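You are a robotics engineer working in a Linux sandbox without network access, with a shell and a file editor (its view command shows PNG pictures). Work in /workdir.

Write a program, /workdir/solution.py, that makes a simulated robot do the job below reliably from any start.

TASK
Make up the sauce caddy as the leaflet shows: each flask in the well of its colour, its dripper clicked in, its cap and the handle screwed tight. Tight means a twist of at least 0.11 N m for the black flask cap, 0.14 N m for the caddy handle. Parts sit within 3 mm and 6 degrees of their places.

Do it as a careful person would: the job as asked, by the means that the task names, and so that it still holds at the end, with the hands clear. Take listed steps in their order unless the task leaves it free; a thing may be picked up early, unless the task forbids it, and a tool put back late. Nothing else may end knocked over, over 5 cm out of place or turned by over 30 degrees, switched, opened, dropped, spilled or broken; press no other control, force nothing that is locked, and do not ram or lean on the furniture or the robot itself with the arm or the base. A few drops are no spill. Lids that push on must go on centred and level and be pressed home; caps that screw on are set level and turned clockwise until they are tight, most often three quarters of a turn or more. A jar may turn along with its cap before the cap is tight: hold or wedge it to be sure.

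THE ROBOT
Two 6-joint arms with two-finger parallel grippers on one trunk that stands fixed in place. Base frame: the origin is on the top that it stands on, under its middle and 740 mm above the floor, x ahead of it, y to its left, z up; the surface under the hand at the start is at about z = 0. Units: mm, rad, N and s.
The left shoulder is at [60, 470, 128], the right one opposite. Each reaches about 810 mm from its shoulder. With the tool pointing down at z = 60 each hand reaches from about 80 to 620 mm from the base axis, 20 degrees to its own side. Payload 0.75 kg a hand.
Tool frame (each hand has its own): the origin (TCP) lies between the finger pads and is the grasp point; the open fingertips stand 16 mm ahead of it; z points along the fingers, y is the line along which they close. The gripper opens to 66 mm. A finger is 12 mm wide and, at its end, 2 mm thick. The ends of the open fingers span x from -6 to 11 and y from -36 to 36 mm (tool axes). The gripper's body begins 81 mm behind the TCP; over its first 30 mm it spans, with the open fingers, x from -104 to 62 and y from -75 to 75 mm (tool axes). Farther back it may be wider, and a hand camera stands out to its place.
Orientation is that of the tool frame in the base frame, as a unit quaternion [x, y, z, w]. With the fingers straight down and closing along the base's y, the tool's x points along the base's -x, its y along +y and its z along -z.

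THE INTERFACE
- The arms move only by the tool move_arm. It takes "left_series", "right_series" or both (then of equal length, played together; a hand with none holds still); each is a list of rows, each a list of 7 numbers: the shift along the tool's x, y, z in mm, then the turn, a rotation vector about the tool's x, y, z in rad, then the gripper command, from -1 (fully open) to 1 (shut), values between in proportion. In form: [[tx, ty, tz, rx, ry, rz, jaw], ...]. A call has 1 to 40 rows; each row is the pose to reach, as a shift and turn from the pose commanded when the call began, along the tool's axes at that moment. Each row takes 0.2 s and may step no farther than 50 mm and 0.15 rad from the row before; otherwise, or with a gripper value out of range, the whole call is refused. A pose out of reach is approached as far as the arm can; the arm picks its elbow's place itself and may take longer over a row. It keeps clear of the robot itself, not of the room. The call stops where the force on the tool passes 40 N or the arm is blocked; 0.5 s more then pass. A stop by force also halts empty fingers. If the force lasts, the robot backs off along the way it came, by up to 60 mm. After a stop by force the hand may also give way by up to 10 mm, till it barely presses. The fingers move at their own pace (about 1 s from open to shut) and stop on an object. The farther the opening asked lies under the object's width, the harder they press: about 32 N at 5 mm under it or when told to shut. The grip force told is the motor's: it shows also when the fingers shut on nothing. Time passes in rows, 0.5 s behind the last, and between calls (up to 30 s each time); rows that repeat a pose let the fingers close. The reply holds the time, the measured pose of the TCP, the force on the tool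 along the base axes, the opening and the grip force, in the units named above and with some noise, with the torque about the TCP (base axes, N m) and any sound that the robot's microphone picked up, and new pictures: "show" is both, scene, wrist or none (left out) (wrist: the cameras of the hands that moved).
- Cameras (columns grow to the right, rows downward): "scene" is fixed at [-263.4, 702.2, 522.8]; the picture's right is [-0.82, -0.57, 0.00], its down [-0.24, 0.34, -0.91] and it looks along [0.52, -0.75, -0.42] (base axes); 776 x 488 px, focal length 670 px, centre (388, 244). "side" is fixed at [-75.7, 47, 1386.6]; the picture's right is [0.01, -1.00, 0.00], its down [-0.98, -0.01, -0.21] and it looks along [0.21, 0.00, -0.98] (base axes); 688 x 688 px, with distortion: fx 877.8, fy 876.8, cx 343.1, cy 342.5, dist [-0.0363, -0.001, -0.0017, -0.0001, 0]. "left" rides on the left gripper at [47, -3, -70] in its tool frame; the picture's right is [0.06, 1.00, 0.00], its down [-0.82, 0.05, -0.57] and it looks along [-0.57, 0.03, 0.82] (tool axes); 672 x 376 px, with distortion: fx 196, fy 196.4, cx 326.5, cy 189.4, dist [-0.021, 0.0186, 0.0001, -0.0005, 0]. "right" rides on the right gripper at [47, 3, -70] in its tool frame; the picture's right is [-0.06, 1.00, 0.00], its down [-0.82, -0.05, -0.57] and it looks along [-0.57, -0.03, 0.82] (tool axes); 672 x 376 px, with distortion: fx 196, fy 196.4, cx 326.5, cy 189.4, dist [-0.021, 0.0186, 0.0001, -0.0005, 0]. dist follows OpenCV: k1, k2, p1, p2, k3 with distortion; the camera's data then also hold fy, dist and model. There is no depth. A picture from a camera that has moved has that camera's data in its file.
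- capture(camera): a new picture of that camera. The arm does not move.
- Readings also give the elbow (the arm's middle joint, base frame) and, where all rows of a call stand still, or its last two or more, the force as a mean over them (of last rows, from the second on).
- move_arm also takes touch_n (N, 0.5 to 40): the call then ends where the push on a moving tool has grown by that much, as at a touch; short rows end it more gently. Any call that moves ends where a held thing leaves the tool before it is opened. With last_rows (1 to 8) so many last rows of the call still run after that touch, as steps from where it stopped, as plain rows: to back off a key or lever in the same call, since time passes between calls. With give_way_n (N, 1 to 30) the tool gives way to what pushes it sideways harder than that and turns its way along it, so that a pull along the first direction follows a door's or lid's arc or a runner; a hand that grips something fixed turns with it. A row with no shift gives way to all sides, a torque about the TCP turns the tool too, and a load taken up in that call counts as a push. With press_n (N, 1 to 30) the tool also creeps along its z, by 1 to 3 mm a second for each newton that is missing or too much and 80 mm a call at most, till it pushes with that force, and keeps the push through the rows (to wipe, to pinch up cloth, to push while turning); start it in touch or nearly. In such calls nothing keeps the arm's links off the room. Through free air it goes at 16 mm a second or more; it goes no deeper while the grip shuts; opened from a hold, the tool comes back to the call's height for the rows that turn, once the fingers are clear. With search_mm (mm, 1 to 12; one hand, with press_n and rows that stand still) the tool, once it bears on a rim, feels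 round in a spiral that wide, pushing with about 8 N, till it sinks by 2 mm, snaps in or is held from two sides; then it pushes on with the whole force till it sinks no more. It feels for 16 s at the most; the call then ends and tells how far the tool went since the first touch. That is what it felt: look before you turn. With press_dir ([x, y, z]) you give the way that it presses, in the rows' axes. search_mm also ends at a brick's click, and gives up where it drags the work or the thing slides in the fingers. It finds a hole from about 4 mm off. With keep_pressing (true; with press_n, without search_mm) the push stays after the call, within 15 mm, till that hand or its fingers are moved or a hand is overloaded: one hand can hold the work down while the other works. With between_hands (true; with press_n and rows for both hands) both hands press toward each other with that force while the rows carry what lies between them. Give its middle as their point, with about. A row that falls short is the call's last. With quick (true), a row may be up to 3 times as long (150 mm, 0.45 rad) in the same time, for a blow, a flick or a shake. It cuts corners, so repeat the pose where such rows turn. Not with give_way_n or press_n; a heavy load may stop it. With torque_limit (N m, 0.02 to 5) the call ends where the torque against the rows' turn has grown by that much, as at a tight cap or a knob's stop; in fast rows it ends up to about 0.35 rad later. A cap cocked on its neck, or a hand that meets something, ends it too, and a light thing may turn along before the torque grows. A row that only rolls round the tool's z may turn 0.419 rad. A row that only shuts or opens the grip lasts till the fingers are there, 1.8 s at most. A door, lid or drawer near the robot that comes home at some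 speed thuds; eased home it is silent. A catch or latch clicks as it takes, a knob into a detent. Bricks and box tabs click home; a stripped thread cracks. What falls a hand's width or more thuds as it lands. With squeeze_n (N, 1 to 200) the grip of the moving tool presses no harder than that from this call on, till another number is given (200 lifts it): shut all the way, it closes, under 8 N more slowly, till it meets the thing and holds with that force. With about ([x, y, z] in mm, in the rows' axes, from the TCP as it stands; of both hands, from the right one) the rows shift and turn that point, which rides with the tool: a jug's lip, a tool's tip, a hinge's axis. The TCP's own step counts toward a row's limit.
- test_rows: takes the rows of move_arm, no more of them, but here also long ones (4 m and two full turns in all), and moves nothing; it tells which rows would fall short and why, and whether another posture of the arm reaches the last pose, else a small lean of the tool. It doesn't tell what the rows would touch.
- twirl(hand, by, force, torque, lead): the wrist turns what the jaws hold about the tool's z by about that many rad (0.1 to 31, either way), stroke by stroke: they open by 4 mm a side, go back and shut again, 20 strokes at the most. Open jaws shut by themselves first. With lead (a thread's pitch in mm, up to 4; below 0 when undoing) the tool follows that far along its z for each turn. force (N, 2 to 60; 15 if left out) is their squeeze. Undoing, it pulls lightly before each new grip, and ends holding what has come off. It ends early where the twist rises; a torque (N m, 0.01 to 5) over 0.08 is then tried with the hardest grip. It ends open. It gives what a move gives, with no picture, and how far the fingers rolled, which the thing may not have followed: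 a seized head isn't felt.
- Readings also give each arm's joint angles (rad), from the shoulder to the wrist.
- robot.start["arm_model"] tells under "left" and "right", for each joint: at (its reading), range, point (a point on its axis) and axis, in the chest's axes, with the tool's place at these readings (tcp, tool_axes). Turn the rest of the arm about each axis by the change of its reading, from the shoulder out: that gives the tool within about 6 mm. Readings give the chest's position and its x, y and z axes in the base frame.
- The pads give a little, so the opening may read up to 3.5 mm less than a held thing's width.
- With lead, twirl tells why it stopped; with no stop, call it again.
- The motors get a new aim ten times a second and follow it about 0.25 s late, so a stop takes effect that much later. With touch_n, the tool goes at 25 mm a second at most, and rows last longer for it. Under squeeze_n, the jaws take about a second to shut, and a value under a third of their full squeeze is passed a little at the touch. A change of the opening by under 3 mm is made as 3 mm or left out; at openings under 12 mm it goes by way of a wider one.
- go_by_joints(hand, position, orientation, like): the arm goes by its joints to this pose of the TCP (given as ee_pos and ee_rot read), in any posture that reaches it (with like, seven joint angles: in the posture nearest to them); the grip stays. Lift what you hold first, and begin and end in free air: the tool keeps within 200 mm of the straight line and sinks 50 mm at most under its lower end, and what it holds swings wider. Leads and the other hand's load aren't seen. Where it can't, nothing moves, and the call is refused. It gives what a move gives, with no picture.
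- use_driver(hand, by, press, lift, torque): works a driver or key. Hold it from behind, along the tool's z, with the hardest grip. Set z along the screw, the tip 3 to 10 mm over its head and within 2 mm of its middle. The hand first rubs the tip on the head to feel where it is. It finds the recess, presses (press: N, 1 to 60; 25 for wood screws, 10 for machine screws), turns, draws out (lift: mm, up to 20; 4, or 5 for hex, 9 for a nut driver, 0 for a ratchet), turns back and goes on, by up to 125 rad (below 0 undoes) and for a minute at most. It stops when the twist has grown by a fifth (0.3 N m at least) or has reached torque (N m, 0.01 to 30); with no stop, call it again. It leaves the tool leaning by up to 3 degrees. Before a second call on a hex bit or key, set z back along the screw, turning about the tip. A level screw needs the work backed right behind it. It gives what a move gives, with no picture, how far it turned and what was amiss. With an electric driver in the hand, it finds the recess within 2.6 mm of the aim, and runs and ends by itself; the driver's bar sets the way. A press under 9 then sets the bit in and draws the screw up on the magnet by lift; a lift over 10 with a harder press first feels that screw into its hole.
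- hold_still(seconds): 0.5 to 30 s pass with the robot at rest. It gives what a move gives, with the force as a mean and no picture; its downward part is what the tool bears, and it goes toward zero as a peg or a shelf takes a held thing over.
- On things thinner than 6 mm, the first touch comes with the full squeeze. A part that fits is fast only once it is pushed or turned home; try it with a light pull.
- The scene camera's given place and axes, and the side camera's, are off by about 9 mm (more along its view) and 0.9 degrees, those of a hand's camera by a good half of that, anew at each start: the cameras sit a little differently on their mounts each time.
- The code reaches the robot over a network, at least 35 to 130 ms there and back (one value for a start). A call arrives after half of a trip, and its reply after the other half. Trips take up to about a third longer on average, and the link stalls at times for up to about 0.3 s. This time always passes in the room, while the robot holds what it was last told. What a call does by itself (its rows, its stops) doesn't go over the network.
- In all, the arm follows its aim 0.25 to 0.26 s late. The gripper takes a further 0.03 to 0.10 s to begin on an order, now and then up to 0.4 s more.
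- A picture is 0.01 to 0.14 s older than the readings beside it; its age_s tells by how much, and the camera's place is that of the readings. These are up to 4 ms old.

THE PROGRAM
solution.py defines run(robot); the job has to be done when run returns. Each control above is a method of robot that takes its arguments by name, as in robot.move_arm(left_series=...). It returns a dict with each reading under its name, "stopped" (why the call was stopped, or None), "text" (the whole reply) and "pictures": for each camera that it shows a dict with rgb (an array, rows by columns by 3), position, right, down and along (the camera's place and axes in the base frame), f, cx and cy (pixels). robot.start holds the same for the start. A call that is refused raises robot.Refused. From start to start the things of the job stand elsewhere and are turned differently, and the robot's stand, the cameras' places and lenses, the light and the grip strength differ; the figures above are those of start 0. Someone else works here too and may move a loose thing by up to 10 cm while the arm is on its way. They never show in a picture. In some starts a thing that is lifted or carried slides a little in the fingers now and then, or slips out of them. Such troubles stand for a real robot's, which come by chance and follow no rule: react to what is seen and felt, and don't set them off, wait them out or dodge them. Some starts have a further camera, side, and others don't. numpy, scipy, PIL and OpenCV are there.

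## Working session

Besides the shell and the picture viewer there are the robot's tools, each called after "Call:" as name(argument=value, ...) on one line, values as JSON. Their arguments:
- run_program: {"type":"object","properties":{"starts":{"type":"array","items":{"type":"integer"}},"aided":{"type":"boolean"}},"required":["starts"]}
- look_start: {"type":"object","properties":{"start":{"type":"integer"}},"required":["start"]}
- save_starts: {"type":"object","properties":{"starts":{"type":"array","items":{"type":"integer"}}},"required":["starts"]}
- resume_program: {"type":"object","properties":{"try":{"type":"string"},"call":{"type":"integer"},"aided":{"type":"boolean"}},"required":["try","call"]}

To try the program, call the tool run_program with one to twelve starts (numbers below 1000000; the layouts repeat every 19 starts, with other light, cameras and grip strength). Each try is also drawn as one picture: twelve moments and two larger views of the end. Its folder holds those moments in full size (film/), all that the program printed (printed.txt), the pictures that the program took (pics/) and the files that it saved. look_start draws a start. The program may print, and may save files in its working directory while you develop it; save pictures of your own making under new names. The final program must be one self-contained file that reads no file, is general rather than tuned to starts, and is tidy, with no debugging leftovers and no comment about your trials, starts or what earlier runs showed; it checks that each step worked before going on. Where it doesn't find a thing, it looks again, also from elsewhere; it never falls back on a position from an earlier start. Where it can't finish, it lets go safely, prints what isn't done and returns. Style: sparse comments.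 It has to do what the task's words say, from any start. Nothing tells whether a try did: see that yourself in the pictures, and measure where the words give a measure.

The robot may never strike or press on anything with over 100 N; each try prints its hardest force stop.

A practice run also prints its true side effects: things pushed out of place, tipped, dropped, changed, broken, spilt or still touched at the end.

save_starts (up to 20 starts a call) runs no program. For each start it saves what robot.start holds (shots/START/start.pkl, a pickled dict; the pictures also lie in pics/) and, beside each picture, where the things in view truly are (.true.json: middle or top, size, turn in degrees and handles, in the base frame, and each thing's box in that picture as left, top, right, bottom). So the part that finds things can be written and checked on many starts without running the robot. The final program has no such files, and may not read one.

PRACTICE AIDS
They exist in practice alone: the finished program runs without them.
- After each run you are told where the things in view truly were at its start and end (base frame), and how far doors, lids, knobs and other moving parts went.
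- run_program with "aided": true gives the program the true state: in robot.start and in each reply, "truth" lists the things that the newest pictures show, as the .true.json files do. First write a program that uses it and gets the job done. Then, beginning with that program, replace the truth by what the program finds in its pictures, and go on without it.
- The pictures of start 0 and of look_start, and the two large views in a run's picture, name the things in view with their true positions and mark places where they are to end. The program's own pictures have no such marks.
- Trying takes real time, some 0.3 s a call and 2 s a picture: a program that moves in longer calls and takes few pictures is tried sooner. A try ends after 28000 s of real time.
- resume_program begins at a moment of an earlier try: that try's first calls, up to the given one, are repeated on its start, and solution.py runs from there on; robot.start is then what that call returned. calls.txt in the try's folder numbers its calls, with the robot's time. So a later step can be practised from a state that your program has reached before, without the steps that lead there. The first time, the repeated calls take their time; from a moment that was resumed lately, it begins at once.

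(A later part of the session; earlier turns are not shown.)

Call:
run_program(starts=[2013,2014,2015,2016,2017,2018,2019,2020,2023,2030,2039,2049])

```text
start 2013: the program ran to its end; ended at 1404 s after 723 calls; force stops 0; side effects: none; picture: runs/044_start2013/film.png
truly, at the start (base frame, mm): sauce caddy middle [297.0, 59.0, 20.0], turned -8.0 degrees; red sauce flask middle [245.0, 412.0, 62.0], turned -86.0 degrees; yellow sauce flask middle [209.0, 249.0, 62.0], turned -72.0 degrees; green sauce flask middle [320.0, 262.0, 62.0], turned -179.0 degrees; brown sauce flask middle [386.0, 385.0, 62.0], turned 145.0 degrees; white dripper middle [393.0, -63.0, 34.0], turned -95.0 degrees; black flask cap middle [334.0, -298.0, 16.0], turned 180.0 degrees; white dripper middle [389.0, -104.0, 34.0], turned -95.0 degrees; black flask cap middle [255.0, -146.0, 16.0], turned -81.0 degrees; white dripper middle [386.0, -146.0, 34.0], turned -95.0 degrees; black flask cap middle [520.0, -189.0, 16.0], turned -178.0 degrees; white dripper middle [382.0, -188.0, 34.0], turned -95.0 degrees; black flask cap middle [274.0, -308.0, 16.0], turned 99.0 degrees; caddy handle middle [126.0, -172.0, 10.0], turned 102.0 degrees; dripper holder middle [386.0, -146.0, 15.0], turned -95.0 degrees; leaflet middle [645.0, 107.0, 133.0], turned -101.0 degrees
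truly, at the end (base frame, mm): sauce caddy middle [297.0, 59.0, 20.0], turned -12.0 degrees; red sauce flask middle [269.0, 103.0, 70.0], turned 165.0 degrees; yellow sauce flask middle [341.0, 87.0, 70.0], turned -15.0 degrees; green sauce flask middle [253.0, 30.0, 70.0], turned 75.0 degrees; brown sauce flask middle [326.0, 15.0, 70.0], turned 75.0 degrees; white dripper middle [341.0, 87.0, 136.0], turned -89.0 degrees; black flask cap middle [326.0, 15.0, 135.0], turned -145.0 degrees; white dripper middle [253.0, 30.0, 136.0], turned -90.0 degrees; black flask cap middle [341.0, 87.0, 135.0], turned -68.0 degrees; white dripper middle [326.0, 15.0, 136.0], turned -75.0 degrees; black flask cap middle [269.0, 103.0, 135.0], turned -146.0 degrees; white dripper middle [269.0, 103.0, 136.0], turned -75.0 degrees; black flask cap middle [253.0, 30.0, 135.0], turned 129.0 degrees; caddy handle middle [297.0, 59.0, 115.0], turned -57.0 degrees; dripper holder middle [383.0, -154.0, 15.0], turned -95.0 degrees
something has slipped out of the right hand
the caddy is made up

start 2014: the program ran to its end; ended at 1446 s after 765 calls; force stops 0; side effects: none; picture: runs/044_start2014/film.png
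truly, at the start (base frame, mm): sauce caddy middle [281.0, 52.0, 20.0], turned -85.0 degrees; red sauce flask middle [242.0, 180.0, 62.0], turned 144.0 degrees; yellow sauce flask middle [357.0, 323.0, 62.0], turned -52.0 degrees; green sauce flask middle [122.0, 262.0, 62.0], turned -52.0 degrees; brown sauce flask middle [172.0, 355.0, 62.0], turned -129.0 degrees; white dripper middle [295.0, -119.0, 34.0], turned -92.0 degrees; black flask cap middle [139.0, -217.0, 16.0], turned 78.0 degrees; white dripper middle [294.0, -161.0, 34.0], turned -92.0 degrees; black flask cap middle [470.0, -184.0, 16.0], turned 75.0 degrees; white dripper middle [293.0, -203.0, 34.0], turned -92.0 degrees; black flask cap middle [382.0, -308.0, 16.0], turned 177.0 degrees; white dripper middle [292.0, -245.0, 34.0], turned -92.0 degrees; black flask cap middle [218.0, -293.0, 16.0], turned -160.0 degrees; caddy handle middle [140.0, -72.0, 10.0], turned 1.0 degrees; dripper holder middle [293.0, -203.0, 15.0], turned -92.0 degrees; leaflet middle [598.0, 141.0, 133.0], turned -86.0 degrees
truly, at the end (base frame, mm): sauce caddy middle [280.0, 51.0, 20.0], turned -85.0 degrees; red sauce flask middle [314.0, 91.0, 70.0], turned 92.0 degrees; yellow sauce flask middle [320.0, 18.0, 70.0], turned -86.0 degrees; green sauce flask middle [240.0, 85.0, 70.0], turned -88.0 degrees; brown sauce flask middle [246.0, 11.0, 70.0], turned -88.0 degrees; white dripper middle [314.0, 91.0, 136.0], turned -89.0 degrees; black flask cap middle [320.0, 18.0, 135.0], turned 68.0 degrees; white dripper middle [240.0, 85.0, 136.0], turned -73.0 degrees; black flask cap middle [240.0, 85.0, 135.0], turned 121.0 degrees; white dripper middle [246.0, 11.0, 136.0], turned -74.0 degrees; black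 flask cap middle [314.0, 91.0, 135.0], turned 57.0 degrees; white dripper middle [320.0, 18.0, 136.0], turned -72.0 degrees; black flask cap middle [246.0, 11.0, 135.0], turned 145.0 degrees; caddy handle middle [280.0, 51.0, 115.0], turned -85.0 degrees; dripper holder middle [290.0, -204.0, 15.0], turned -91.0 degrees
the caddy is made up

start 2015: the program ran to its end; ended at 1482 s after 773 calls; force stops 0; side effects: none; picture: runs/044_start2015/film.png
truly, at the start (base frame, mm): sauce caddy middle [144.0, 61.0, 20.0], turned -173.0 degrees; red sauce flask middle [-27.0, 209.0, 62.0], turned -73.0 degrees; yellow sauce flask middle [214.0, 351.0, 62.0], turned -35.0 degrees; green sauce flask middle [294.0, 88.0, 62.0], turned -175.0 degrees; brown sauce flask middle [259.0, 280.0, 62.0], turned -106.0 degrees; white dripper middle [220.0, -121.0, 34.0], turned -90.0 degrees; black flask cap middle [24.0, 104.0, 16.0], turned -41.0 degrees; white dripper middle [220.0, -163.0, 34.0], turned -90.0 degrees; black flask cap middle [-35.0, -198.0, 16.0], turned 108.0 degrees; white dripper middle [220.0, -205.0, 34.0], turned -90.0 degrees; black flask cap middle [294.0, -227.0, 16.0], turned 136.0 degrees; white dripper middle [220.0, -247.0, 34.0], turned -90.0 degrees; black flask cap middle [94.0, -93.0, 16.0], turned -34.0 degrees; caddy handle middle [301.0, -59.0, 10.0], turned -60.0 degrees; dripper holder middle [220.0, -205.0, 15.0], turned -90.0 degrees; leaflet middle [517.0, -15.0, 133.0], turned -89.0 degrees
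truly, at the end (base frame, mm): sauce caddy middle [144.0, 61.0, 20.0], turned -173.0 degrees; red sauce flask middle [185.0, 28.0, 70.0], turned -84.0 degrees; yellow sauce flask middle [111.0, 20.0, 70.0], turned -86.0 degrees; green sauce flask middle [176.0, 102.0, 70.0], turned -175.0 degrees; brown sauce flask middle [103.0, 93.0, 70.0], turned -86.0 degrees; white dripper middle [176.0, 102.0, 136.0], turned -84.0 degrees; black flask cap middle [103.0, 93.0, 135.0], turned -51.0 degrees; white dripper middle [111.0, 20.0, 136.0], turned -131.0 degrees; black flask cap middle [111.0, 20.0, 135.0], turned 22.0 degrees; white dripper middle [185.0, 28.0, 136.0], turned -70.0 degrees; black flask cap middle [185.0, 28.0, 135.0], turned 174.0 degrees; white dripper middle [103.0, 93.0, 136.0], turned -41.0 degrees; black flask cap middle [176.0, 102.0, 135.0], turned -74.0 degrees; caddy handle middle [144.0, 61.0, 115.0], turned -69.0 degrees; dripper holder middle [219.0, -208.0, 15.0], turned -90.0 degrees
the caddy is made up

start 2016: the program ran to its end; ended at 1327 s after 694 calls; force stops 0; side effects: none; picture: runs/044_start2016/film.png
truly, at the start (base frame, mm): sauce caddy middle [293.0, 90.0, 20.0], turned 84.0 degrees; red sauce flask middle [450.0, 59.0, 62.0], turned -130.0 degrees; yellow sauce flask middle [134.0, 20.0, 62.0], turned -148.0 degrees; green sauce flask middle [313.0, 259.0, 62.0], turned -19.0 degrees; brown sauce flask middle [104.0, 260.0, 62.0], turned -121.0 degrees; white dripper middle [309.0, -86.0, 34.0], turned -96.0 degrees; black flask cap middle [472.0, -140.0, 16.0], turned 77.0 degrees; white dripper middle [304.0, -128.0, 34.0], turned -96.0 degrees; black flask cap middle [359.0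, -333.0, 16.0], turned 66.0 degrees; white dripper middle [300.0, -169.0, 34.0], turned -96.0 degrees; black flask cap middle [217.0, -148.0, 16.0], turned -147.0 degrees; white dripper middle [295.0, -211.0, 34.0], turned -96.0 degrees; black flask cap middle [122.0, -245.0, 16.0], turned -73.0 degrees; caddy handle middle [272.0, -64.0, 10.0], turned -58.0 degrees; dripper holder middle [300.0, -169.0, 15.0], turned -96.0 degrees; leaflet middle [616.0, -48.0, 133.0], turned -86.0 degrees
truly, at the end (base frame, mm): sauce caddy middle [293.0, 89.0, 20.0], turned 83.0 degrees; red sauce flask middle [252.0, 56.0, 70.0], turned 171.0 degrees; yellow sauce flask middle [261.0, 130.0, 70.0], turned 171.0 degrees; green sauce flask middle [326.0, 47.0, 70.0], turned -8.0 degrees; brown sauce flask middle [334.0, 121.0, 70.0], turned -99.0 degrees; white dripper middle [261.0, 130.0, 136.0], turned -98.0 degrees; black flask cap middle [326.0, 47.0, 135.0], turned 112.0 degrees; white dripper middle [334.0, 121.0, 136.0], turned -84.0 degrees; black flask cap middle [261.0, 130.0, 135.0], turned -109.0 degrees; white dripper middle [326.0, 47.0, 136.0], turned -82.0 degrees; black flask cap middle [334.0, 121.0, 135.0], turned -124.0 degrees; white dripper middle [252.0, 56.0, 136.0], turned -84.0 degrees; black flask cap middle [252.0, 56.0, 135.0], turned -84.0 degrees; caddy handle middle [293.0, 89.0, 115.0], turned -111.0 degrees; dripper holder middle [299.0, -168.0, 15.0], turned -96.0 degrees
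the caddy is made up

start 2017: the program ran to its end; ended at 1355 s after 748 calls; force stops 0; side effects: none; picture: runs/044_start2017/film.png
truly, at the start (base frame, mm): sauce caddy middle [211.0, 47.0, 20.0], turned 177.0 degrees; red sauce flask middle [347.0, -44.0, 62.0], turned -36.0 degrees; yellow sauce flask middle [410.0, 226.0, 62.0], turned -18.0 degrees; green sauce flask middle [202.0, 262.0, 62.0], turned -6.0 degrees; brown sauce flask middle [287.0, 303.0, 62.0], turned 14.0 degrees; white dripper middle [364.0, -123.0, 34.0], turned -106.0 degrees; black flask cap middle [88.0, -299.0, 16.0], turned -131.0 degrees; white dripper middle [352.0, -163.0, 34.0], turned -106.0 degrees; black flask cap middle [246.0, -323.0, 16.0], turned -174.0 degrees; white dripper middle [341.0, -204.0, 34.0], turned -106.0 degrees; black flask cap middle [57.0, -139.0, 16.0], turned 6.0 degrees; white dripper middle [330.0, -244.0, 34.0], turned -106.0 degrees; black flask cap middle [120.0, -232.0, 16.0], turned 108.0 degrees; caddy handle middle [364.0, -291.0, 10.0], turned -53.0 degrees; dripper holder middle [341.0, -204.0, 15.0], turned -106.0 degrees; leaflet middle [601.0, 89.0, 133.0], turned -97.0 degrees
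truly, at the end (base frame, mm): sauce caddy middle [211.0, 47.0, 20.0], turned 177.0 degrees; red sauce flask middle [246.0, 8.0, 70.0], turned -5.0 degrees; yellow sauce flask middle [172.0, 12.0, 70.0], turned -3.0 degrees; green sauce flask middle [251.0, 81.0, 70.0], turned -6.0 degrees; brown sauce flask middle [177.0, 86.0, 70.0], turned -6.0 degrees; white dripper middle [172.0, 12.0, 136.0], turned -78.0 degrees; black flask cap middle [172.0, 12.0, 135.0], turned -147.0 degrees; white dripper middle [177.0, 86.0, 136.0], turned -67.0 degrees; black flask cap middle [246.0, 8.0, 135.0], turned -26.0 degrees; white dripper middle [251.0, 81.0, 136.0], turned -81.0 degrees; black flask cap middle [177.0, 86.0, 135.0], turned -29.0 degrees; white dripper middle [246.0, 8.0, 136.0], turned -80.0 degrees; black flask cap middle [251.0, 81.0, 135.0], turned 75.0 degrees; caddy handle middle [211.0, 47.0, 115.0], turned -64.0 degrees; dripper holder middle [340.0, -206.0, 15.0], turned -106.0 degrees
the caddy is made up

start 2018: the program ran to its end; ended at 1445 s after 774 calls; force stops 0; side effects: none; picture: runs/044_start2018/film.png
truly, at the start (base frame, mm): sauce caddy middle [292.0, 14.0, 20.0], turned -85.0 degrees; red sauce flask middle [149.0, 93.0, 62.0], turned 70.0 degrees; yellow sauce flask middle [314.0, 299.0, 62.0], turned 70.0 degrees; green sauce flask middle [304.0, 205.0, 62.0], turned 20.0 degrees; brown sauce flask middle [101.0, 273.0, 62.0], turned -109.0 degrees; white dripper middle [286.0, -112.0, 34.0], turned -86.0 degrees; black flask cap middle [146.0, -97.0, 16.0], turned -178.0 degrees; white dripper middle [289.0, -154.0, 34.0], turned -86.0 degrees; black flask cap middle [136.0, -343.0, 16.0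], turned -32.0 degrees; white dripper middle [292.0, -196.0, 34.0], turned -86.0 degrees; black flask cap middle [450.0, -382.0, 16.0], turned -43.0 degrees; white dripper middle [295.0, -238.0, 34.0], turned -86.0 degrees; black flask cap middle [64.0, -267.0, 16.0], turned 110.0 degrees; caddy handle middle [379.0, -238.0, 10.0], turned 179.0 degrees; leaflet middle [500.0, 109.0, 133.0], turned -86.0 degrees; dripper holder middle [292.0, -196.0, 15.0], turned -86.0 degrees
truly, at the end (base frame, mm): sauce caddy middle [291.0, 14.0, 20.0], turned -86.0 degrees; red sauce flask middle [325.0, 54.0, 70.0], turned 92.0 degrees; yellow sauce flask middle [331.0, -20.0, 70.0], turned 2.0 degrees; green sauce flask middle [252.0, 48.0, 70.0], turned 2.0 degrees; brown sauce flask middle [257.0, -26.0, 70.0], turned -88.0 degrees; white dripper middle [252.0, 48.0, 136.0], turned -88.0 degrees; black flask cap middle [325.0, 54.0, 135.0], turned -162.0 degrees; white dripper middle [325.0, 54.0, 136.0], turned -73.0 degrees; black flask cap middle [257.0, -26.0, 135.0], turned -32.0 degrees; white dripper middle [257.0, -26.0, 136.0], turned -74.0 degrees; black flask cap middle [331.0, -20.0, 135.0], turned 107.0 degrees; white dripper middle [331.0, -20.0, 136.0], turned -73.0 degrees; black flask cap middle [252.0, 48.0, 135.0], turned 84.0 degrees; caddy handle middle [291.0, 14.0, 115.0], turned 94.0 degrees; dripper holder middle [291.0, -201.0, 15.0], turned -85.0 degrees
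the caddy is made up

start 2019: the program ran to its end; ended at 1341 s after 700 calls; force stops 0; side effects: none; picture: runs/044_start2019/film.png
truly, at the start (base frame, mm): sauce caddy middle [327.0, -84.0, 20.0], turned 169.0 degrees; red sauce flask middle [110.0, -55.0, 62.0], turned -175.0 degrees; yellow sauce flask middle [359.0, 178.0, 62.0], turned 87.0 degrees; green sauce flask middle [216.0, 61.0, 62.0], turned -119.0 degrees; brown sauce flask middle [84.0, 64.0, 62.0], turned 32.0 degrees; white dripper middle [274.0, -218.0, 34.0], turned -66.0 degrees; black flask cap middle [177.0, -110.0, 16.0], turned 166.0 degrees; white dripper middle [291.0, -256.0, 34.0], turned -66.0 degrees; black flask cap middle [189.0, -185.0, 16.0], turned -12.0 degrees; white dripper middle [307.0, -295.0, 34.0], turned -66.0 degrees; black flask cap middle [163.0, -277.0, 16.0], turned 15.0 degrees; white dripper middle [324.0, -333.0, 34.0], turned -66.0 degrees; black flask cap middle [447.0, -331.0, 16.0], turned 33.0 degrees; caddy handle middle [261.0, -459.0, 10.0], turned 35.0 degrees; dripper holder middle [307.0, -295.0, 15.0], turned -66.0 degrees; leaflet middle [618.0, -63.0, 133.0], turned -94.0 degrees
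truly, at the end (base frame, mm): sauce caddy middle [327.0, -83.0, 20.0], turned 169.0 degrees; red sauce flask middle [356.0, -127.0, 70.0], turned 76.0 degrees; yellow sauce flask middle [284.0, -112.0, 70.0], turned -14.0 degrees; green sauce flask middle [371.0, -54.0, 70.0], turned -14.0 degrees; brown sauce flask middle [298.0, -40.0, 70.0], turned 76.0 degrees; white dripper middle [356.0, -127.0, 136.0], turned -13.0 degrees; black flask cap middle [356.0, -127.0, 135.0], turned 70.0 degrees; white dripper middle [298.0, -40.0, 136.0], turned -45.0 degrees; black flask cap middle [298.0, -40.0, 135.0], turned -72.0 degrees; white dripper middle [371.0, -54.0, 136.0], turned 61.0 degrees; black flask cap middle [371.0, -54.0, 135.0], turned -135.0 degrees; white dripper middle [284.0, -112.0, 136.0], turned -29.0 degrees; black flask cap middle [284.0, -112.0, 135.0], turned 87.0 degrees; caddy handle middle [327.0, -83.0, 115.0], turned 79.0 degrees; dripper holder middle [307.0, -298.0, 15.0], turned -66.0 degrees
the caddy is made up

start 2020: the program ran to its end; ended at 1502 s after 789 calls; force stops 0; side effects: none; picture: runs/044_start2020/film.png
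truly, at the start (base frame, mm): sauce caddy middle [419.0, 85.0, 20.0], turned 100.0 degrees; red sauce flask middle [462.0, 229.0, 62.0], turned 170.0 degrees; yellow sauce flask middle [457.0, 336.0, 62.0], turned -69.0 degrees; green sauce flask middle [216.0, 49.0, 62.0], turned 60.0 degrees; brown sauce flask middle [350.0, 348.0, 62.0], turned 158.0 degrees; white dripper middle [431.0, -47.0, 34.0], turned -89.0 degrees; black flask cap middle [359.0, -225.0, 16.0], turned -173.0 degrees; white dripper middle [432.0, -89.0, 34.0], turned -89.0 degrees; black flask cap middle [197.0, -333.0, 16.0], turned 119.0 degrees; white dripper middle [433.0, -131.0, 34.0], turned -89.0 degrees; black flask cap middle [275.0, -193.0, 16.0], turned 47.0 degrees; white dripper middle [434.0, -173.0, 34.0], turned -89.0 degrees; black flask cap middle [202.0, -200.0, 16.0], turned -39.0 degrees; caddy handle middle [273.0, -287.0, 10.0], turned -76.0 degrees; dripper holder middle [433.0, -131.0, 15.0], turned -89.0 degrees; leaflet middle [656.0, 77.0, 133.0], turned -91.0 degrees
truly, at the end (base frame, mm): sauce caddy middle [417.0, 88.0, 20.0], turned 99.0 degrees; red sauce flask middle [386.0, 45.0, 70.0], turned -173.0 degrees; yellow sauce flask middle [375.0, 118.0, 70.0], turned -173.0 degrees; green sauce flask middle [459.0, 57.0, 70.0], turned 6.0 degrees; brown sauce flask middle [448.0, 130.0, 70.0], turned 96.0 degrees; white dripper middle [459.0, 57.0, 136.0], turned -54.0 degrees; black flask cap middle [386.0, 45.0, 135.0], turned 29.0 degrees; white dripper middle [448.0, 130.0, 136.0], turned -54.0 degrees; black flask cap middle [375.0, 118.0, 135.0], turned 27.0 degrees; white dripper middle [386.0, 45.0, 136.0], turned -83.0 degrees; black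 flask cap middle [459.0, 57.0, 135.0], turned 55.0 degrees; white dripper middle [375.0, 118.0, 136.0], turned -173.0 degrees; black flask cap middle [448.0, 130.0, 135.0], turned -18.0 degrees; caddy handle middle [417.0, 88.0, 115.0], turned -156.0 degrees
the caddy is made up

start 2023: the program ran to its end; ended at 2669 s after 1232 calls; force stops 0; side effects: none; picture: runs/044_start2023/film.png
truly, at the start (base frame, mm): sauce caddy middle [413.0, 64.0, 20.0], turned -111.0 degrees; red sauce flask middle [452.0, 288.0, 62.0], turned 180.0 degrees; yellow sauce flask middle [344.0, 231.0, 62.0], turned 144.0 degrees; green sauce flask middle [227.0, 147.0, 62.0], turned 101.0 degrees; brown sauce flask middle [257.0, 376.0, 62.0], turned -64.0 degrees; white dripper middle [370.0, -71.0, 34.0], turned -90.0 degrees; black flask cap middle [219.0, -273.0, 16.0], turned 37.0 degrees; white dripper middle [370.0, -113.0, 34.0], turned -90.0 degrees; black flask cap middle [507.0, -109.0, 16.0], turned 3.0 degrees; white dripper middle [370.0, -155.0, 34.0], turned -90.0 degrees; black flask cap middle [495.0, -292.0, 16.0], turned -17.0 degrees; white dripper middle [370.0, -197.0, 34.0], turned -90.0 degrees; black flask cap middle [501.0, -223.0, 16.0], turned -140.0 degrees; caddy handle middle [238.0, -331.0, 10.0], turned -73.0 degrees; dripper holder middle [370.0, -155.0, 15.0], turned -90.0 degrees; leaflet middle [666.0, 162.0, 133.0], turned -86.0 degrees
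truly, at the end (base frame, mm): sauce caddy middle [413.0, 64.0, 20.0], turned -111.0 degrees; red sauce flask middle [461.0, 84.0, 70.0], turned 159.0 degrees; yellow sauce flask middle [434.0, 17.0, 70.0], turned 159.0 degrees; green sauce flask middle [392.0, 112.0, 70.0], turned 156.0 degrees; brown sauce flask middle [366.0, 43.0, 70.0], turned -21.0 degrees; white dripper middle [461.0, 84.0, 136.0], turned -115.0 degrees; black flask cap middle [461.0, 84.0, 135.0], turned -179.0 degrees; white dripper middle [392.0, 112.0, 136.0], turned -85.0 degrees; black flask cap middle [519.0, -14.0, 16.0], turned 3.0 degrees; white dripper middle [434.0, 17.0, 136.0], turned -51.0 degrees; black flask cap middle [495.0, -292.0, 16.0], turned -17.0 degrees; white dripper middle [366.0, 43.0, 136.0], turned -81.0 degrees; black flask cap middle [392.0, 112.0, 135.0], turned -15.0 degrees; caddy handle middle [238.0, -331.0, 10.0], turned -73.0 degrees; dripper holder middle [369.0, -154.0, 15.0], turned -90.0 degrees
the cap is not where it was
the cap cannot be found
the cap is not where it was
the cap cannot be found
the cap is not where it was
the cap cannot be found
the cap is not where it was
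the cap cannot be found
the cap is not where it was
the cap cannot be found
the cap is not where it was
the cap cannot be found
the cap is not where it was
the cap cannot be found
the cap is not where it was
the cap cannot be found
not done: cap, cap, handle

start 2030: the program ran to its end; ended at 1518 s after 791 calls; force stops 0; side effects: none; picture: runs/044_start2030/film.png
truly, at the start (base frame, mm): sauce caddy middle [318.0, -45.0, 20.0], turned -92.0 degrees; red sauce flask middle [354.0, 125.0, 62.0], turned 80.0 degrees; yellow sauce flask middle [285.0, 142.0, 62.0], turned 25.0 degrees; green sauce flask middle [135.0, 250.0, 62.0], turned 131.0 degrees; brown sauce flask middle [450.0, 91.0, 62.0], turned -113.0 degrees; white dripper middle [401.0, -179.0, 34.0], turned -94.0 degrees; black flask cap middle [293.0, -214.0, 16.0], turned -115.0 degrees; white dripper middle [398.0, -221.0, 34.0], turned -94.0 degrees; black flask cap middle [117.0, -163.0, 16.0], turned 83.0 degrees; white dripper middle [395.0, -263.0, 34.0], turned -94.0 degrees; black flask cap middle [198.0, -268.0, 16.0], turned -131.0 degrees; white dripper middle [392.0, -304.0, 34.0], turned -94.0 degrees; black flask cap middle [207.0, -427.0, 16.0], turned -100.0 degrees; caddy handle middle [475.0, -33.0, 10.0], turned -13.0 degrees; dripper holder middle [395.0, -263.0, 15.0], turned -94.0 degrees; leaflet middle [654.0, 2.0, 133.0], turned -83.0 degrees
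truly, at the end (base frame, mm): sauce caddy middle [318.0, -47.0, 20.0], turned -93.0 degrees; red sauce flask middle [357.0, -12.0, 70.0], turned 84.0 degrees; yellow sauce flask middle [354.0, -86.0, 70.0], turned -4.0 degrees; green sauce flask middle [283.0, -8.0, 70.0], turned 84.0 degrees; brown sauce flask middle [279.0, -82.0, 70.0], turned -96.0 degrees; white dripper middle [357.0, -12.0, 136.0], turned -80.0 degrees; black flask cap middle [357.0, -12.0, 135.0], turned -105.0 degrees; white dripper middle [279.0, -82.0, 136.0], turned -80.0 degrees; black flask cap middle [354.0, -86.0, 135.0], turned 64.0 degrees; white dripper middle [354.0, -86.0, 136.0], turned -63.0 degrees; black flask cap middle [283.0, -8.0, 135.0], turned -138.0 degrees; white dripper middle [283.0, -8.0, 136.0], turned -51.0 degrees; black flask cap middle [279.0, -82.0, 135.0], turned -58.0 degrees; caddy handle middle [318.0, -47.0, 115.0], turned 43.0 degrees; dripper holder middle [390.0, -264.0, 15.0], turned -93.0 degrees
the caddy is made up

start 2039: the program ran to its end; ended at 1649 s after 865 calls; force stops 0; side effects: none; picture: runs/044_start2039/film.png
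truly, at the start (base frame, mm): sauce caddy middle [419.0, 85.0, 20.0], turned 100.0 degrees; red sauce flask middle [462.0, 229.0, 62.0], turned 170.0 degrees; yellow sauce flask middle [457.0, 336.0, 62.0], turned -69.0 degrees; green sauce flask middle [216.0, 49.0, 62.0], turned 60.0 degrees; brown sauce flask middle [350.0, 348.0, 62.0], turned 158.0 degrees; white dripper middle [431.0, -47.0, 34.0], turned -89.0 degrees; black flask cap middle [359.0, -225.0, 16.0], turned -173.0 degrees; white dripper middle [432.0, -89.0, 34.0], turned -89.0 degrees; black flask cap middle [197.0, -333.0, 16.0], turned 119.0 degrees; white dripper middle [433.0, -131.0, 34.0], turned -89.0 degrees; black flask cap middle [275.0, -193.0, 16.0], turned 47.0 degrees; white dripper middle [434.0, -173.0, 34.0], turned -89.0 degrees; black flask cap middle [202.0, -200.0, 16.0], turned -39.0 degrees; caddy handle middle [273.0, -287.0, 10.0], turned -76.0 degrees; dripper holder middle [433.0, -131.0, 15.0], turned -89.0 degrees; leaflet middle [656.0, 77.0, 133.0], turned -91.0 degrees
truly, at the end (base frame, mm): sauce caddy middle [419.0, 87.0, 20.0], turned 101.0 degrees; red sauce flask middle [390.0, 44.0, 70.0], turned -172.0 degrees; yellow sauce flask middle [376.0, 117.0, 70.0], turned -172.0 degrees; green sauce flask middle [463.0, 58.0, 70.0], turned 9.0 degrees; brown sauce flask middle [449.0, 131.0, 70.0], turned 99.0 degrees; white dripper middle [376.0, 117.0, 136.0], turned -37.0 degrees; black flask cap middle [390.0, 44.0, 135.0], turned 31.0 degrees; white dripper middle [449.0, 131.0, 136.0], turned -50.0 degrees; black flask cap middle [376.0, 117.0, 135.0], turned 30.0 degrees; white dripper middle [390.0, 44.0, 136.0], turned -82.0 degrees; black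 flask cap middle [463.0, 58.0, 135.0], turned 60.0 degrees; white dripper middle [463.0, 58.0, 136.0], turned -156.0 degrees; black flask cap middle [449.0, 131.0, 135.0], turned -28.0 degrees; caddy handle middle [419.0, 87.0, 115.0], turned -89.0 degrees; dripper holder middle [432.0, -133.0, 15.0], turned -88.0 degrees
something has slipped out of the right hand
the caddy is made up

start 2049: the program ran to its end; ended at 1437 s after 778 calls; force stops 0; side effects: none; picture: runs/044_start2049/film.png
truly, at the start (base frame, mm): sauce caddy middle [318.0, -45.0, 20.0], turned -92.0 degrees; red sauce flask middle [354.0, 125.0, 62.0], turned 80.0 degrees; yellow sauce flask middle [285.0, 142.0, 62.0], turned 25.0 degrees; green sauce flask middle [135.0, 250.0, 62.0], turned 131.0 degrees; brown sauce flask middle [450.0, 91.0, 62.0], turned -113.0 degrees; white dripper middle [401.0, -179.0, 34.0], turned -94.0 degrees; black flask cap middle [293.0, -214.0, 16.0], turned -115.0 degrees; white dripper middle [398.0, -221.0, 34.0], turned -94.0 degrees; black flask cap middle [117.0, -164.0, 16.0], turned 83.0 degrees; white dripper middle [395.0, -263.0, 34.0], turned -94.0 degrees; black flask cap middle [198.0, -268.0, 16.0], turned -131.0 degrees; white dripper middle [392.0, -304.0, 34.0], turned -94.0 degrees; black flask cap middle [207.0, -427.0, 16.0], turned -100.0 degrees; caddy handle middle [475.0, -33.0, 10.0], turned -13.0 degrees; dripper holder middle [395.0, -263.0, 15.0], turned -94.0 degrees
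truly, at the end (base frame, mm): sauce caddy middle [317.0, -46.0, 20.0], turned -93.0 degrees; red sauce flask middle [356.0, -11.0, 70.0], turned 85.0 degrees; yellow sauce flask middle [353.0, -85.0, 70.0], turned -6.0 degrees; green sauce flask middle [282.0, -7.0, 70.0], turned 84.0 degrees; brown sauce flask middle [279.0, -81.0, 70.0], turned -95.0 degrees; white dripper middle [356.0, -11.0, 136.0], turned -79.0 degrees; black flask cap middle [356.0, -11.0, 135.0], turned -104.0 degrees; white dripper middle [279.0, -81.0, 136.0], turned -80.0 degrees; black flask cap middle [353.0, -85.0, 135.0], turned 43.0 degrees; white dripper middle [353.0, -85.0, 136.0], turned -65.0 degrees; black flask cap middle [282.0, -7.0, 135.0], turned -132.0 degrees; white dripper middle [282.0, -7.0, 136.0], turned -51.0 degrees; black flask cap middle [279.0, -81.0, 135.0], turned -56.0 degrees; caddy handle middle [317.0, -46.0, 115.0], turned 57.0 degrees; dripper holder middle [391.0, -265.0, 15.0], turned -94.0 degrees
the caddy is made up
```

View /workdir/runs/044_start2023/film.png

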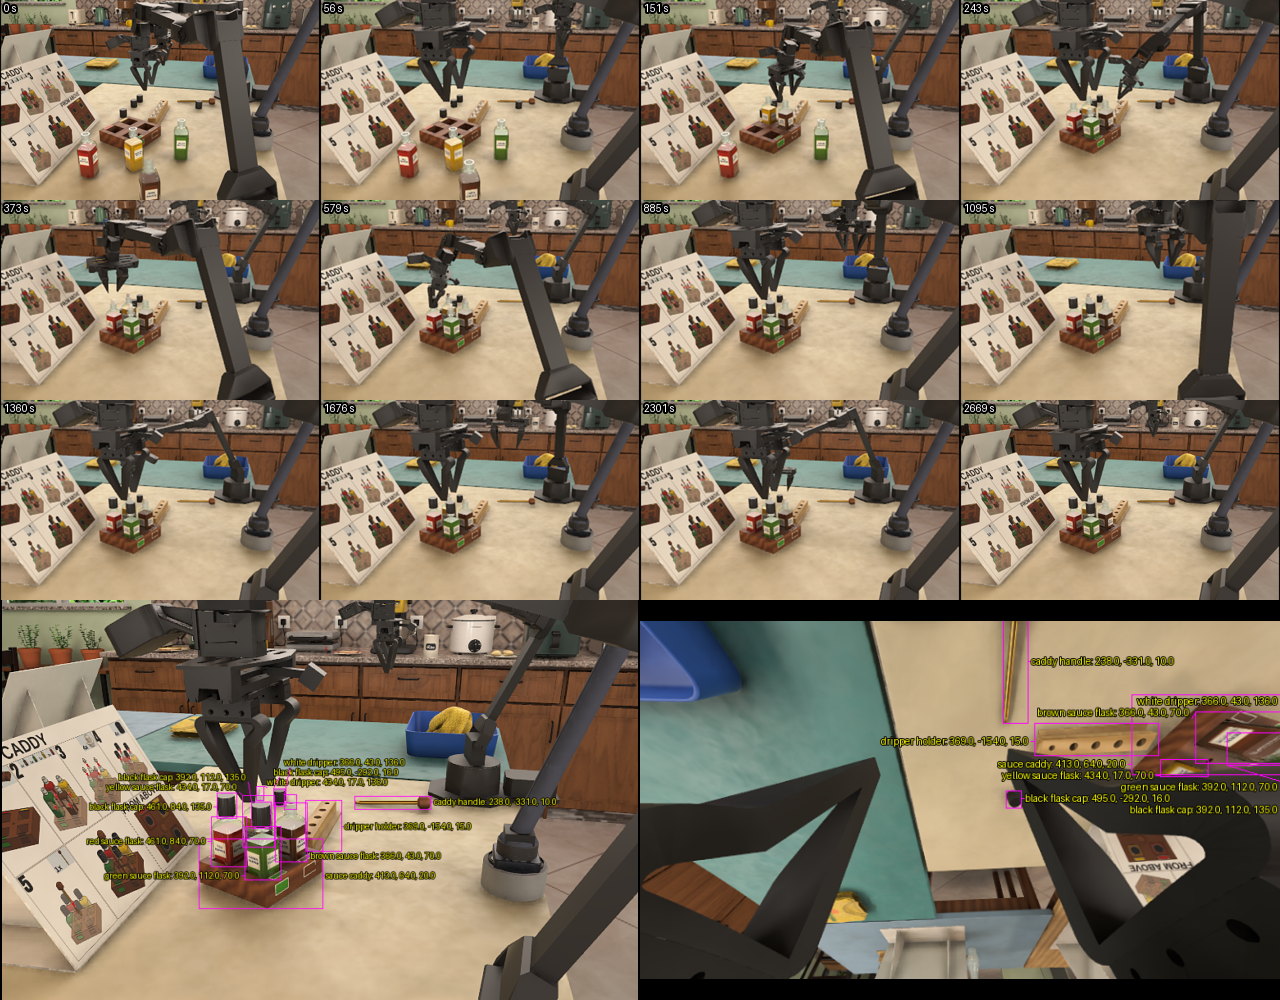

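```bash
cd /workdir && mkdir -p src_044 && cp src/p*.py src_044/ && cp solution.py src_044/final.txt && wc -l src/p*.py && cat src/p5*.py && ls runs/044_start2023 && ls runs/044_start2023/pics | wc -l
```

```text
  145 src/p0_base.py
  121 src/p1_models.py
  275 src/p2_vision.py
  192 src/p3_arm.py
  229 src/p4_cell.py
  249 src/p5_find.py
  443 src/p6_hands.py
  193 src/p7_job.py
 1847 total
# ---------------------------------------------------------------- finding things

# Ranges of brightness, log(red / green) and log(green / blue), all relative to the table top.
HUES = {'dark': ((0, .5), (-.2, .16), (-.5, .1)), 'wood': ((0, .9), (.17, .6), (-.15, .4)),
        'red': ((0, 3), (.5, 9), (-1, .4)), 'yellow': ((.25, 3), (-.05, .4), (.42, 9)),
        'green': ((0, 3), (-9, -.18), (-.1, 9)), 'brown': ((0, .8), (.13, .55), (-.15, .45)),
        'beech': ((.4, 1.4), (.06, .24), (.1, .5)), 'white': ((.9, 3), (-.2, .04), (-.4, -.06)),
        'pale': ((.5, 3), (-.2, .1), (-.5, -.07)), 'black': ((0, .75), (-.3, .12), (-.7, .03))}
CELL = 3.
TABLE = np.stack(np.meshgrid(np.arange(-130, 740, CELL), np.arange(-570, 570, CELL), 0, indexing='ij'), -1)[:, :, 0]


def hue_map(shot, hue):
    image = shot.image(.7)
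    logs = np.log(image + .03)
    features = image.mean(-1), logs[..., 0] - logs[..., 1], logs[..., 1] - logs[..., 2]
    return np.all([(f > low) & (f < high) for f, (low, high) in zip(features, HUES[hue])], 0).astype(np.float32)


def evidence(shots, hue, points):
    """The share of the shots, near ones counting most, that show this hue at each point."""
    total, weight = 0, 0.15
    for shot in shots:
        seen = apply(shot.view(), points)
        trust = shot.shows(seen) * (350 / np.maximum(norm(seen, axis=-1), 250)) ** 3
        total, weight = total + trust * sample(hue_map(shot, hue), shot.pixels(seen)), weight + trust
    return (total / weight).astype(np.float32)


def patch(x, y, hx, hy, radius=0):
    return x, y, -1e3, 1e3, hx, hy, radius


class Sign:
    """How a thing shows from above at a height: (hue, patches, gap to a band round them without that hue)."""

    def __init__(self, height, parts, yaws=(0,), rests=turns(1), sigma=level(4, .05)):
        self.height, self.parts, self.yaws, self.rests, self.sigma = height, parts, np.radians(yaws), rests, sigma

    def places(self, shots, allowed, count=5):
        """The likeliest places, each in all the rests that look alike from above."""
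        span = np.arange(-100, 101) * CELL
        offsets = np.stack(np.meshgrid(span, span, 0, indexing='ij'), -1)[:, :, 0]
        scores = np.zeros((len(self.yaws), *TABLE.shape[:2]), np.float32)
        for hue, patches, gap in self.parts:
            seen = evidence(shots, hue, TABLE + self.height * Z)
            for score, yaw in zip(scores, self.yaws):
                away = distance(patches, offsets @ spin(2, yaw))
                inside, band = away <= 0, (away > gap) & (away < 1.5 * gap + 6)
                score += cv2.filter2D(seen, -1, inside / inside.sum() - band / band.sum()) / len(self.parts)
        best = scores.max(0) * allowed
        for _ in range(count):
            at = np.unravel_index(best.argmax(), best.shape)
            if best[at] > 0.12:
                yaw = self.yaws[scores[:, at[0], at[1]].argmax()]
                yield pose(TABLE[at], spin(2, yaw)) @ self.rests
                best[norm(TABLE - TABLE[at], axis=-1) < 25] = 0


SIGNS = {
    'leaflet': [Sign(0, [('white', [patch(0, 6, 210, 6)], 3)], range(-135, -44, 2),
                     [pose(R=spin(0, -.47))], level(1, .01))],
    'caddy': [Sign(35, [('wood', [patch(0, 0, 75, 75, 75)], 30)], rests=turns(24)[:6], sigma=level(12, .1))],
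    'holder': [Sign(26, [('beech', [patch(0, 0, 104, 18)], 10),
                         ('white', [patch(*s[:2, 3], 7, 7, 7) for s in SOCKETS], 8)], range(0, 360, 4))],
    'cap': [Sign(16, [('dark', [patch(0, 0, 9, 9, 9)], 16)], sigma=level(4, 0))],
    'handle': [Sign(11, [('wood', [patch(73, 0, 10, 10, 10)], 10), ('yellow', [patch(-14, 0, 70, 3)], 6)],
                    range(0, 360, 3), [LYING[HANDLE]], level(3, .03, .004, .3))],
    **{hue + ' flask': [Sign(78, [(hue, [patch(0, 0, 15, 15, 15)], 20)], rests=turns(12)[:3], sigma=level(4, .2)),
                        Sign(30, [(hue, [patch(0, 0, 42, 18)], 8)], range(0, 180, 5),
                             [*turns(2) @ LYING[FLASK], *turns(2) @ FLASK_ON_BEVEL], level(6, .1))]
       for hue in WELLS},
}
# Small parts may come to rest anyhow: their hue, their radius and the turns from which to fit them.
TUMBLING = {
    CAP: ('black', 11,
          [np.eye(4), *turns(10) @ tipped(90), *turns(8) @ tipped(55), *turns(8) @ tipped(125), tipped(180)]),
    DRIPPER: ('pale', 6, [np.eye(4), *turns(9) @ tipped(115), *turns(8) @ tipped(65), *turns(10) @ tipped(90)]),
}


def mouth_fits(cap, shots):
    """Whether the end of a cap at this place that faces the cameras is pitch black just if it is the mouth."""
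    votes = 0
    for shot in shots:
        place = shot.view() @ cap
        facing = unit(inv(place)[:3, 3] - CAP.middle)[2]
        end = sample(shot.image(1), shot.pixels(apply(place, 2 * CAP.middle * (facing > 0)))).mean()
        votes += facing ** 3 * np.sign(end - .12)
    return votes > 0


class Finder(Cell):
    """Finds things by their colours, and makes sure of them by their edges."""

    def fit(self, thing, shots, most):
        """Measures a thing in the shots that show it best; returns the share of its edges found in them."""
        def shown(shot):
            view = shot.view()
            return len(Edges(shot, thing.model, view @ thing.place(), self.blockers(view, thing)).u)

        counts = np.array([shown(shot) for shot in shots])
        best = [k for k in np.argsort(-counts)[:most] if counts[k] > max(12, counts.max() / 4)]
        shares = [self.measure(shots[k], [thing]) for k in best]
        for arm in self.arms:
            arm.read(arm.reply)
        return counts[best] @ shares / (counts[best].sum() + 10)

    def detect(self, thing, shots):
        """Looks all over the table for a thing, apart from where others are known to stand."""
        allowed = self.clearance(TABLE + 10 * Z, thing) > 0
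        before = self.belief.save()
        best, after = SEEN, None
        for sign, guesses in ((sign, guesses) for sign in SIGNS[thing.name] for guesses in sign.places(shots, allowed)):
            for place in guesses:
                thing.put(place, sign.sigma)
                share = self.fit(thing, shots, 5) if thing.model.outlines else 1
                self.say_find(thing, place, share)  #dev
                if share > best:
                    best, after = share, self.belief.save()
                self.belief.load(before)
            if best > 0.62:
                break
        if after:
            self.belief.load(after)
            if thing is self.caddy:
                self.read_labels(shots)
        return after is not None

    def read_labels(self, shots):
        """Turns the caddy by the quarter turns that put its coloured labels right."""
        quarters = pose(R=spin(2, np.arange(4) * np.pi / 2))
        votes = sum(evidence(shots, hue, apply(self.caddy.place() @ quarters, [(x + d, np.sign(y) * 67, CADDY_TOP)
                                                                              for d in (-8, 0, 8)])).mean(1)
                    for hue, (x, y) in WELLS.items() if hue != 'brown')
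        self.caddy.put(self.caddy.place() @ quarters[votes.argmax()], level(1.5, .01))

    def inspect(self, spot):
        """Close shots of a spot from several sides."""
        for height in (60, 110, 170):
            tools = pose(spot) @ turns(4) @ pose((-35, 0, height), downward(0))
            costs = {arm: self.station(arm, tools, 20, OPEN, ()) for arm in self.free_arms()}
            arm = min(costs, key=lambda arm: np.minimum(costs[arm], 50).sum())
            tools, shots = tools[costs[arm] < np.inf], []
            if len(tools) > 1:
                arm.grip(OPEN)
                for tool in tools[np.argsort(arm.solve(tools)[:, 5])]:
                    self.travel(arm, tool)
                    shots.append(arm.shoot())
                return shots

    def blobs(self, thing, shots, near, reach):
        """The likeliest middles of a small part that lies on the table or on something low."""
        hue, radius, _ = TUMBLING[thing.model]
        offsets = np.moveaxis(np.mgrid[-reach:reach:4, -reach:reach:4, -19:66:4], 0, -1)
        points = offsets + near * (1, 1, 0)
        seen = evidence(shots, hue, points) ** 2
        score = ndimage.gaussian_filter(seen, radius / 6) - ndimage.gaussian_filter(seen, radius / 2)
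        score /= 1 + (norm(offsets, axis=-1) / 400) ** 2
        points, score = points[score > .08], score[score > .08]
        below = points - 1.6 * radius * Z
        free = (self.clearance(points, thing) > 1) & (np.minimum(below[:, 2], self.clearance(below, thing)) < 0)
        spots = []
        while free.any() and len(spots) < 4:
            apart = norm(points - points[(score * free).argmax()], axis=1)
            spots.append(np.average(points, 0, score * (apart < 1.5 * radius)))
            free &= apart > 3.5 * radius
        return spots

    def converge(self, thing, place, shots):
        """Fits a small part from a rough guess, changing no belief; returns its share of edges and its place."""
        before = self.belief.save()
        thing.put(place, level(2, .2, .05, 2))
        share = self.fit(thing, shots, 4)
        if share > .4:
            thing.loosen(level(.4, .04, .04, .4))
            self.fit(thing, shots, 4)
            share = self.fit(thing, shots, 4)
        place, middle = thing.local, apply(thing.local, thing.model.middle)
        self.belief.load(before)
        free = min(middle[2], self.clearance(middle, thing)) > TUMBLING[thing.model][1] - 5
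        self.say_find(thing, place, share)  #dev
        return share * free * (thing.model is not CAP or mouth_fits(place, shots)), place

    def search(self, thing, shots, near):
        """Finds a small part, however it lies, by going close to what may be it."""
        for spot in self.blobs(thing, shots, near, 320):
            close = self.inspect(spot)
            for middle in self.blobs(thing, close, spot, 28)[:2] if close else ():
                guesses = pose(middle) @ TUMBLING[thing.model][2] @ pose(-thing.model.middle)
                share, place = max((self.converge(thing, guess, close) for guess in guesses), key=lambda fit: fit[0])
                if share > SURE:
                    thing.put(place, level(1.5, .05, .03, .7))
                    return True
        return False

    def survey(self):
        shots = []
        for arm in self.arms:
            views = self.sweep(arm, SURVEYS[0])
            arm.table_colour = np.median(np.vstack([shot.rgb[shot.free > 5][::50] for shot in views]), 0)
            self.fit_fingers(arm, views)
            shots += views
        if self.study(shots):
            self.find_again()
        for dripper, socket in zip(self.drippers, SOCKETS):
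            dripper.put(socket, level(.3, .001), self.holder)

    def study(self, shots):
        """Checks or finds all that stands on the table, and the part that is sought; returns what is missing.

        The caddy comes first, since the sight of it straightens out both arms.
        """
        if self.leaflet.local is None:
            if self.detect(self.caddy, shots):
                self.fit(self.caddy, shots, len(shots))
            self.detect(self.leaflet, shots)
        lost = [thing for thing in self.things if thing.model.outlines and not thing.parent
                and (thing.name in SIGNS if thing.local is None else self.fit(thing, shots, 4) < SEEN)]
        if self.sought not in (None, self.caddy) and self.sought.root() not in lost:
            self.sought.loosen(SEATED)
            if self.sought.model is DRIPPER or self.fit(self.sought, shots, 4) < SURE:
                lost.append(self.sought)
        old = {thing: (thing.parent, thing.local, thing.place()) for thing in lost}
        for thing in lost:
            thing.parent = thing.local = None
        small = [thing for thing in lost if thing.model in TUMBLING and old[thing][2] is not None]
        missing = [thing for thing in lost if thing not in small and not self.detect(thing, shots)]
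        for thing in missing:
            thing.parent, thing.local, _ = old[thing]
        missing += [thing for thing in small if not self.search(thing, shots, old[thing][2][:3, 3])]
        for thing in missing:
            thing.parent, thing.local, _ = old[thing]
        if self.sought and not any(self.sought.rides_on(thing) for thing in missing):
            self.sought = None
        return missing

    def find_again(self):
        """Looks the table over afresh, and also from elsewhere while something is still sought."""
        shots = []
        for views in SURVEYS[::-1]:
            shots += [shot for arm in self.free_arms() for shot in self.sweep(arm, views)]
            unknown = [thing for thing in self.study(shots) if thing.local is None]
            if not unknown and not self.sought:
                return
        thing, self.sought = self.sought or unknown[0], None
        raise Trouble('the %s cannot be found' % thing.name)


calls.txt
film
film.png
pics
printed.txt
solution.py
908
```

```bash
cd /workdir && cat src/p7*.py
```

```text
# ---------------------------------------------------------------- the job

class Job(Hands):
    """The leaflet's steps. Each does one piece of its work from whatever state things are in."""

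    def __init__(self, robot):
        super().__init__(robot)
        self.done = set()

    def seats(self, thing):
        """The (base, seat) pairs that are open to a part."""
        if thing.model is FLASK:
            return [(self.caddy, pose((*WELLS[thing.name.split()[0]], WELL_FLOOR)))]
        if thing.model is HANDLE:
            return [(self.caddy, pose(Z * HANDLE_REST))]
        taken = [other.parent for other in self.known(thing) if other.model is thing.model]
        height = FLASK_TOP if thing.model is DRIPPER else CAP_REST
        return [(flask, pose(Z * height)) for flask in self.flasks.values() if flask not in taken]

    def fetch(self, parts):
        """Takes up one of the parts, the one for the most awkward seat first; returns (arm, part, base, seat)."""
        for part in parts:
            if part.held():
                base, seat = min(self.seats(part), key=lambda option: self.ends(
                    part.parent, part, option[0].place() @ option[1], inv(part.local), 1)[1])
                return part.parent, part, base, seat
        for _ in range(5):
            plans = [[(*self.plan(part, part.place(), base.place() @ seat), part, base, seat)
                      for base, seat in self.seats(part)] for part in parts]
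            costs = np.array([[min(plan[0], 1e3) for plan in row] for row in plans])
            pairs = zip(*linear_sum_assignment(costs ** 2)) if costs.shape[1] > 1 else np.ndindex(costs.shape)
            hardest = max((plans[i][k] for i, k in pairs), key=lambda plan: plan[0] if plan[1] else -1)
            arm, grip, part, base, seat = hardest[1:]
            self.say('fetch', part.name, base.name, hardest[0], arm and (arm.name, 180 - np.degrees(lean(grip))))  #dev
            if arm:
                self.take(arm, part, grip)
                return arm, part, base, seat
            self.relay(part, base.place() @ seat)
        raise Trouble('there is no grip that gets the %s to its place' % part.name)

    def confirm(self, arm, part, seat, tolerance):
        """Looks whether a part that was let go sits on its seat."""
        part.parent.loosen(level(.5, .005))
        part.loosen(level(0, 0, .01, 2.5))
        self.need(arm, part)
        self.say('confirm', part.name, (part.local - seat)[:3, 3], np.degrees(lean(part.local)))  #dev
        if abs(part.local[2, 3] - seat[2, 3]) > tolerance or lean(part.local) > .1:
            raise Trouble('the %s does not sit right' % part.name)

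    def place_flask(self, flasks):
        arm, flask, caddy, seat = self.fetch(flasks)
        goal = self.mate(arm, flask, caddy, seat)
        arm.slide(goal(-2), 8, touching=True)
        self.release(arm, flask, caddy, seat)
        self.confirm(arm, flask, seat, 3)
        flask.put(seat @ pose(R=spin(2, heading(flask.local))), level(.5, .02), caddy)
        self.done.add(flask)

    def click_dripper(self, drippers):
        arm, dripper, flask, seat = self.fetch(drippers)
        self.mate(arm, dripper, flask, seat)
        if not self.press(arm, dripper.local[:3, 3], (6, 12, 18, 23, 28, 33)):
            arm.rise(25)
            raise Trouble('the dripper did not click in')
        self.release(arm, dripper, flask, seat)
        self.done.add(dripper)
        self.confirm(arm, dripper, seat, 3)
        dripper.put(seat, level(.2, 0), flask)

    def screw_cap(self, caps):
        cap = next((cap for cap in caps if cap.rides_on(self.caddy)), None)
        if cap is None:
            arm, cap, flask, seat = self.fetch(caps)
            goal = self.mate(arm, cap, flask, seat)
            arm.slide(goal(-2), 4, touching=True)
            self.release(arm, cap, flask, seat)
            self.confirm(arm, cap, seat, 4)
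        self.screw(cap)
        self.done.add(cap)

    def fetch_handle(self, origin):
        """Gets the handle's knob into the hand that is to screw it in at the origin."""
        handle = self.handle
        arm, knob_grip, _ = self.strokes(handle, origin)
        giver = self.other(arm)
        meeting = pose((280, 0, 310), spin(0, -arm.side * np.pi / 4)) @ pose((0, 0, -160))
        if handle.parent is arm:
            self.tidy_up()
        if not handle.held():
            if self.plan(handle, handle.place(), meeting, [giver])[0] > 20:
                self.relay(handle, meeting, [giver])
            grip = self.plan(handle, handle.place(), meeting, [giver])[2]
            if grip is None:
                raise Trouble('there is no grip that gets the handle to the other hand')
            self.take(giver, handle, grip)
        self.pass_handle(giver, meeting, knob_grip)

    def screw_handle(self, handles):
        handle, = handles
        (caddy, seat), = self.seats(handle)
        if handle.parent is not caddy:
            if not self.held_by_knob():
                self.fetch_handle(apply(caddy.place(), seat[:3, 3]))
            arm = handle.parent
            goal = self.mate(arm, handle, caddy, seat)
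            arm.slide(goal(-1), 4, touching=True)
            self.release(arm, handle, caddy, seat)
            handle.loosen(level(0, 0, .03, .5))
            self.confirm(arm, handle, seat, 4)
        self.screw(handle)
        self.done.add(handle)

    def take_stock(self):
        """After a trouble: frees the hands of what they do not rightly hold, and looks the table over."""
        for arm in self.arms:
            if arm.slipped():
                self.let_go(arm, self.load_of(arm))
            if not self.load_of(arm) and not arm.parked:
                if arm.jaw == 1:
                    arm.grip(max(arm.opening, 12) + 22)
                arm.rise(60)
        self.find_again()
        for part in self.things:
            if part.model in WAYS and not part.parent:
                self.reseat(part)

    def reseat(self, part):
        """A loose part that stands right over one of its seats sits on it."""
        for base, seat in self.seats(part):
            local = inv(base.place() @ seat) @ part.place()
            if norm(local[:2, 3]) < 7 and lean(local) < (.5 if part.model is CAP else .1):
                part.put(seat @ pose(R=local[:3, :3]), level(1, .02, .02, 3), base, WAYS[part.model].play)

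    def let_go(self, arm, part):
        """A part that has slipped rests on what is below it, even if the fingers have caught its top."""
        part.put(pose(part.place()[:3, 3] * (1, 1, 0), spin(2, heading(part.place()))), level(5, .1))
        self.sought, arm.gripped = part, 0.
        self.reseat(part)
        if arm.opening > 3:
            arm.slide(above(arm.place(), -4), 4, touching=True)

    def tidy_up(self):
        """Puts down whatever a hand still holds."""
        for arm in self.arms:
            if self.load_of(arm):
                self.set_down(arm, self.load_of(arm), self.free_places(self.load_of(arm), 12))

    def withdraw(self, arm):
        """Parks an arm; what it could not put away is first lowered onto whatever is below."""
        part = self.load_of(arm)
        if part:
            path = arm.tool_line(arm.place(), above(arm.place(), -arm.place()[2, 3]))
            free = self.room(arm, path, arm.opening, carried=(part.model, part.local)) > -4
            arm.follow(arm.pace(path[:max(2, free.argmin())], 8), touching=True)
            arm.grip(arm.opening + 20)
            part.hand_to(None)
        self.park(arm)

    def attempt(self, step, *arguments):
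        try:
            step(*arguments)
            return True
        except (Trouble, self.robot.Refused, np.linalg.LinAlgError) as trouble:
            print(trouble)
            return False

    def carry_out(self, step, parts):
        """Repeats a step until all its parts are in place; whether that came about."""
        failures = 0
        while failures < 8 and not self.done.issuperset(parts):
            failures = 0 if self.attempt(step, [part for part in parts if part not in self.done]) else failures + 1
            if failures:
                self.attempt(self.take_stock)
            if failures in (2, 4, 6) and not self.attempt(self.tidy_up):
                self.attempt(self.take_stock)
        return self.done.issuperset(parts)

    def work(self):
        """Goes through the steps in order; returns the parts that are not in place."""
        steps = [(self.place_flask, list(self.flasks.values())), (self.click_dripper, self.drippers),
                 (self.screw_cap, self.caps), (self.screw_handle, [self.handle])]
        surveyed = any(self.attempt(self.survey) for _ in range(2))
        if surveyed and not all(self.carry_out(step, parts) for step, parts in steps):
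            self.attempt(self.tidy_up)
        for arm in self.arms:
            self.attempt(self.withdraw, arm)
        return [part.name for _, parts in steps for part in parts
                if part not in self.done or not part.rides_on(self.caddy)]


def run(robot):
    missing = Job(robot).work()
    print('not done: ' + ', '.join(missing) if missing else 'the caddy is made up')
```

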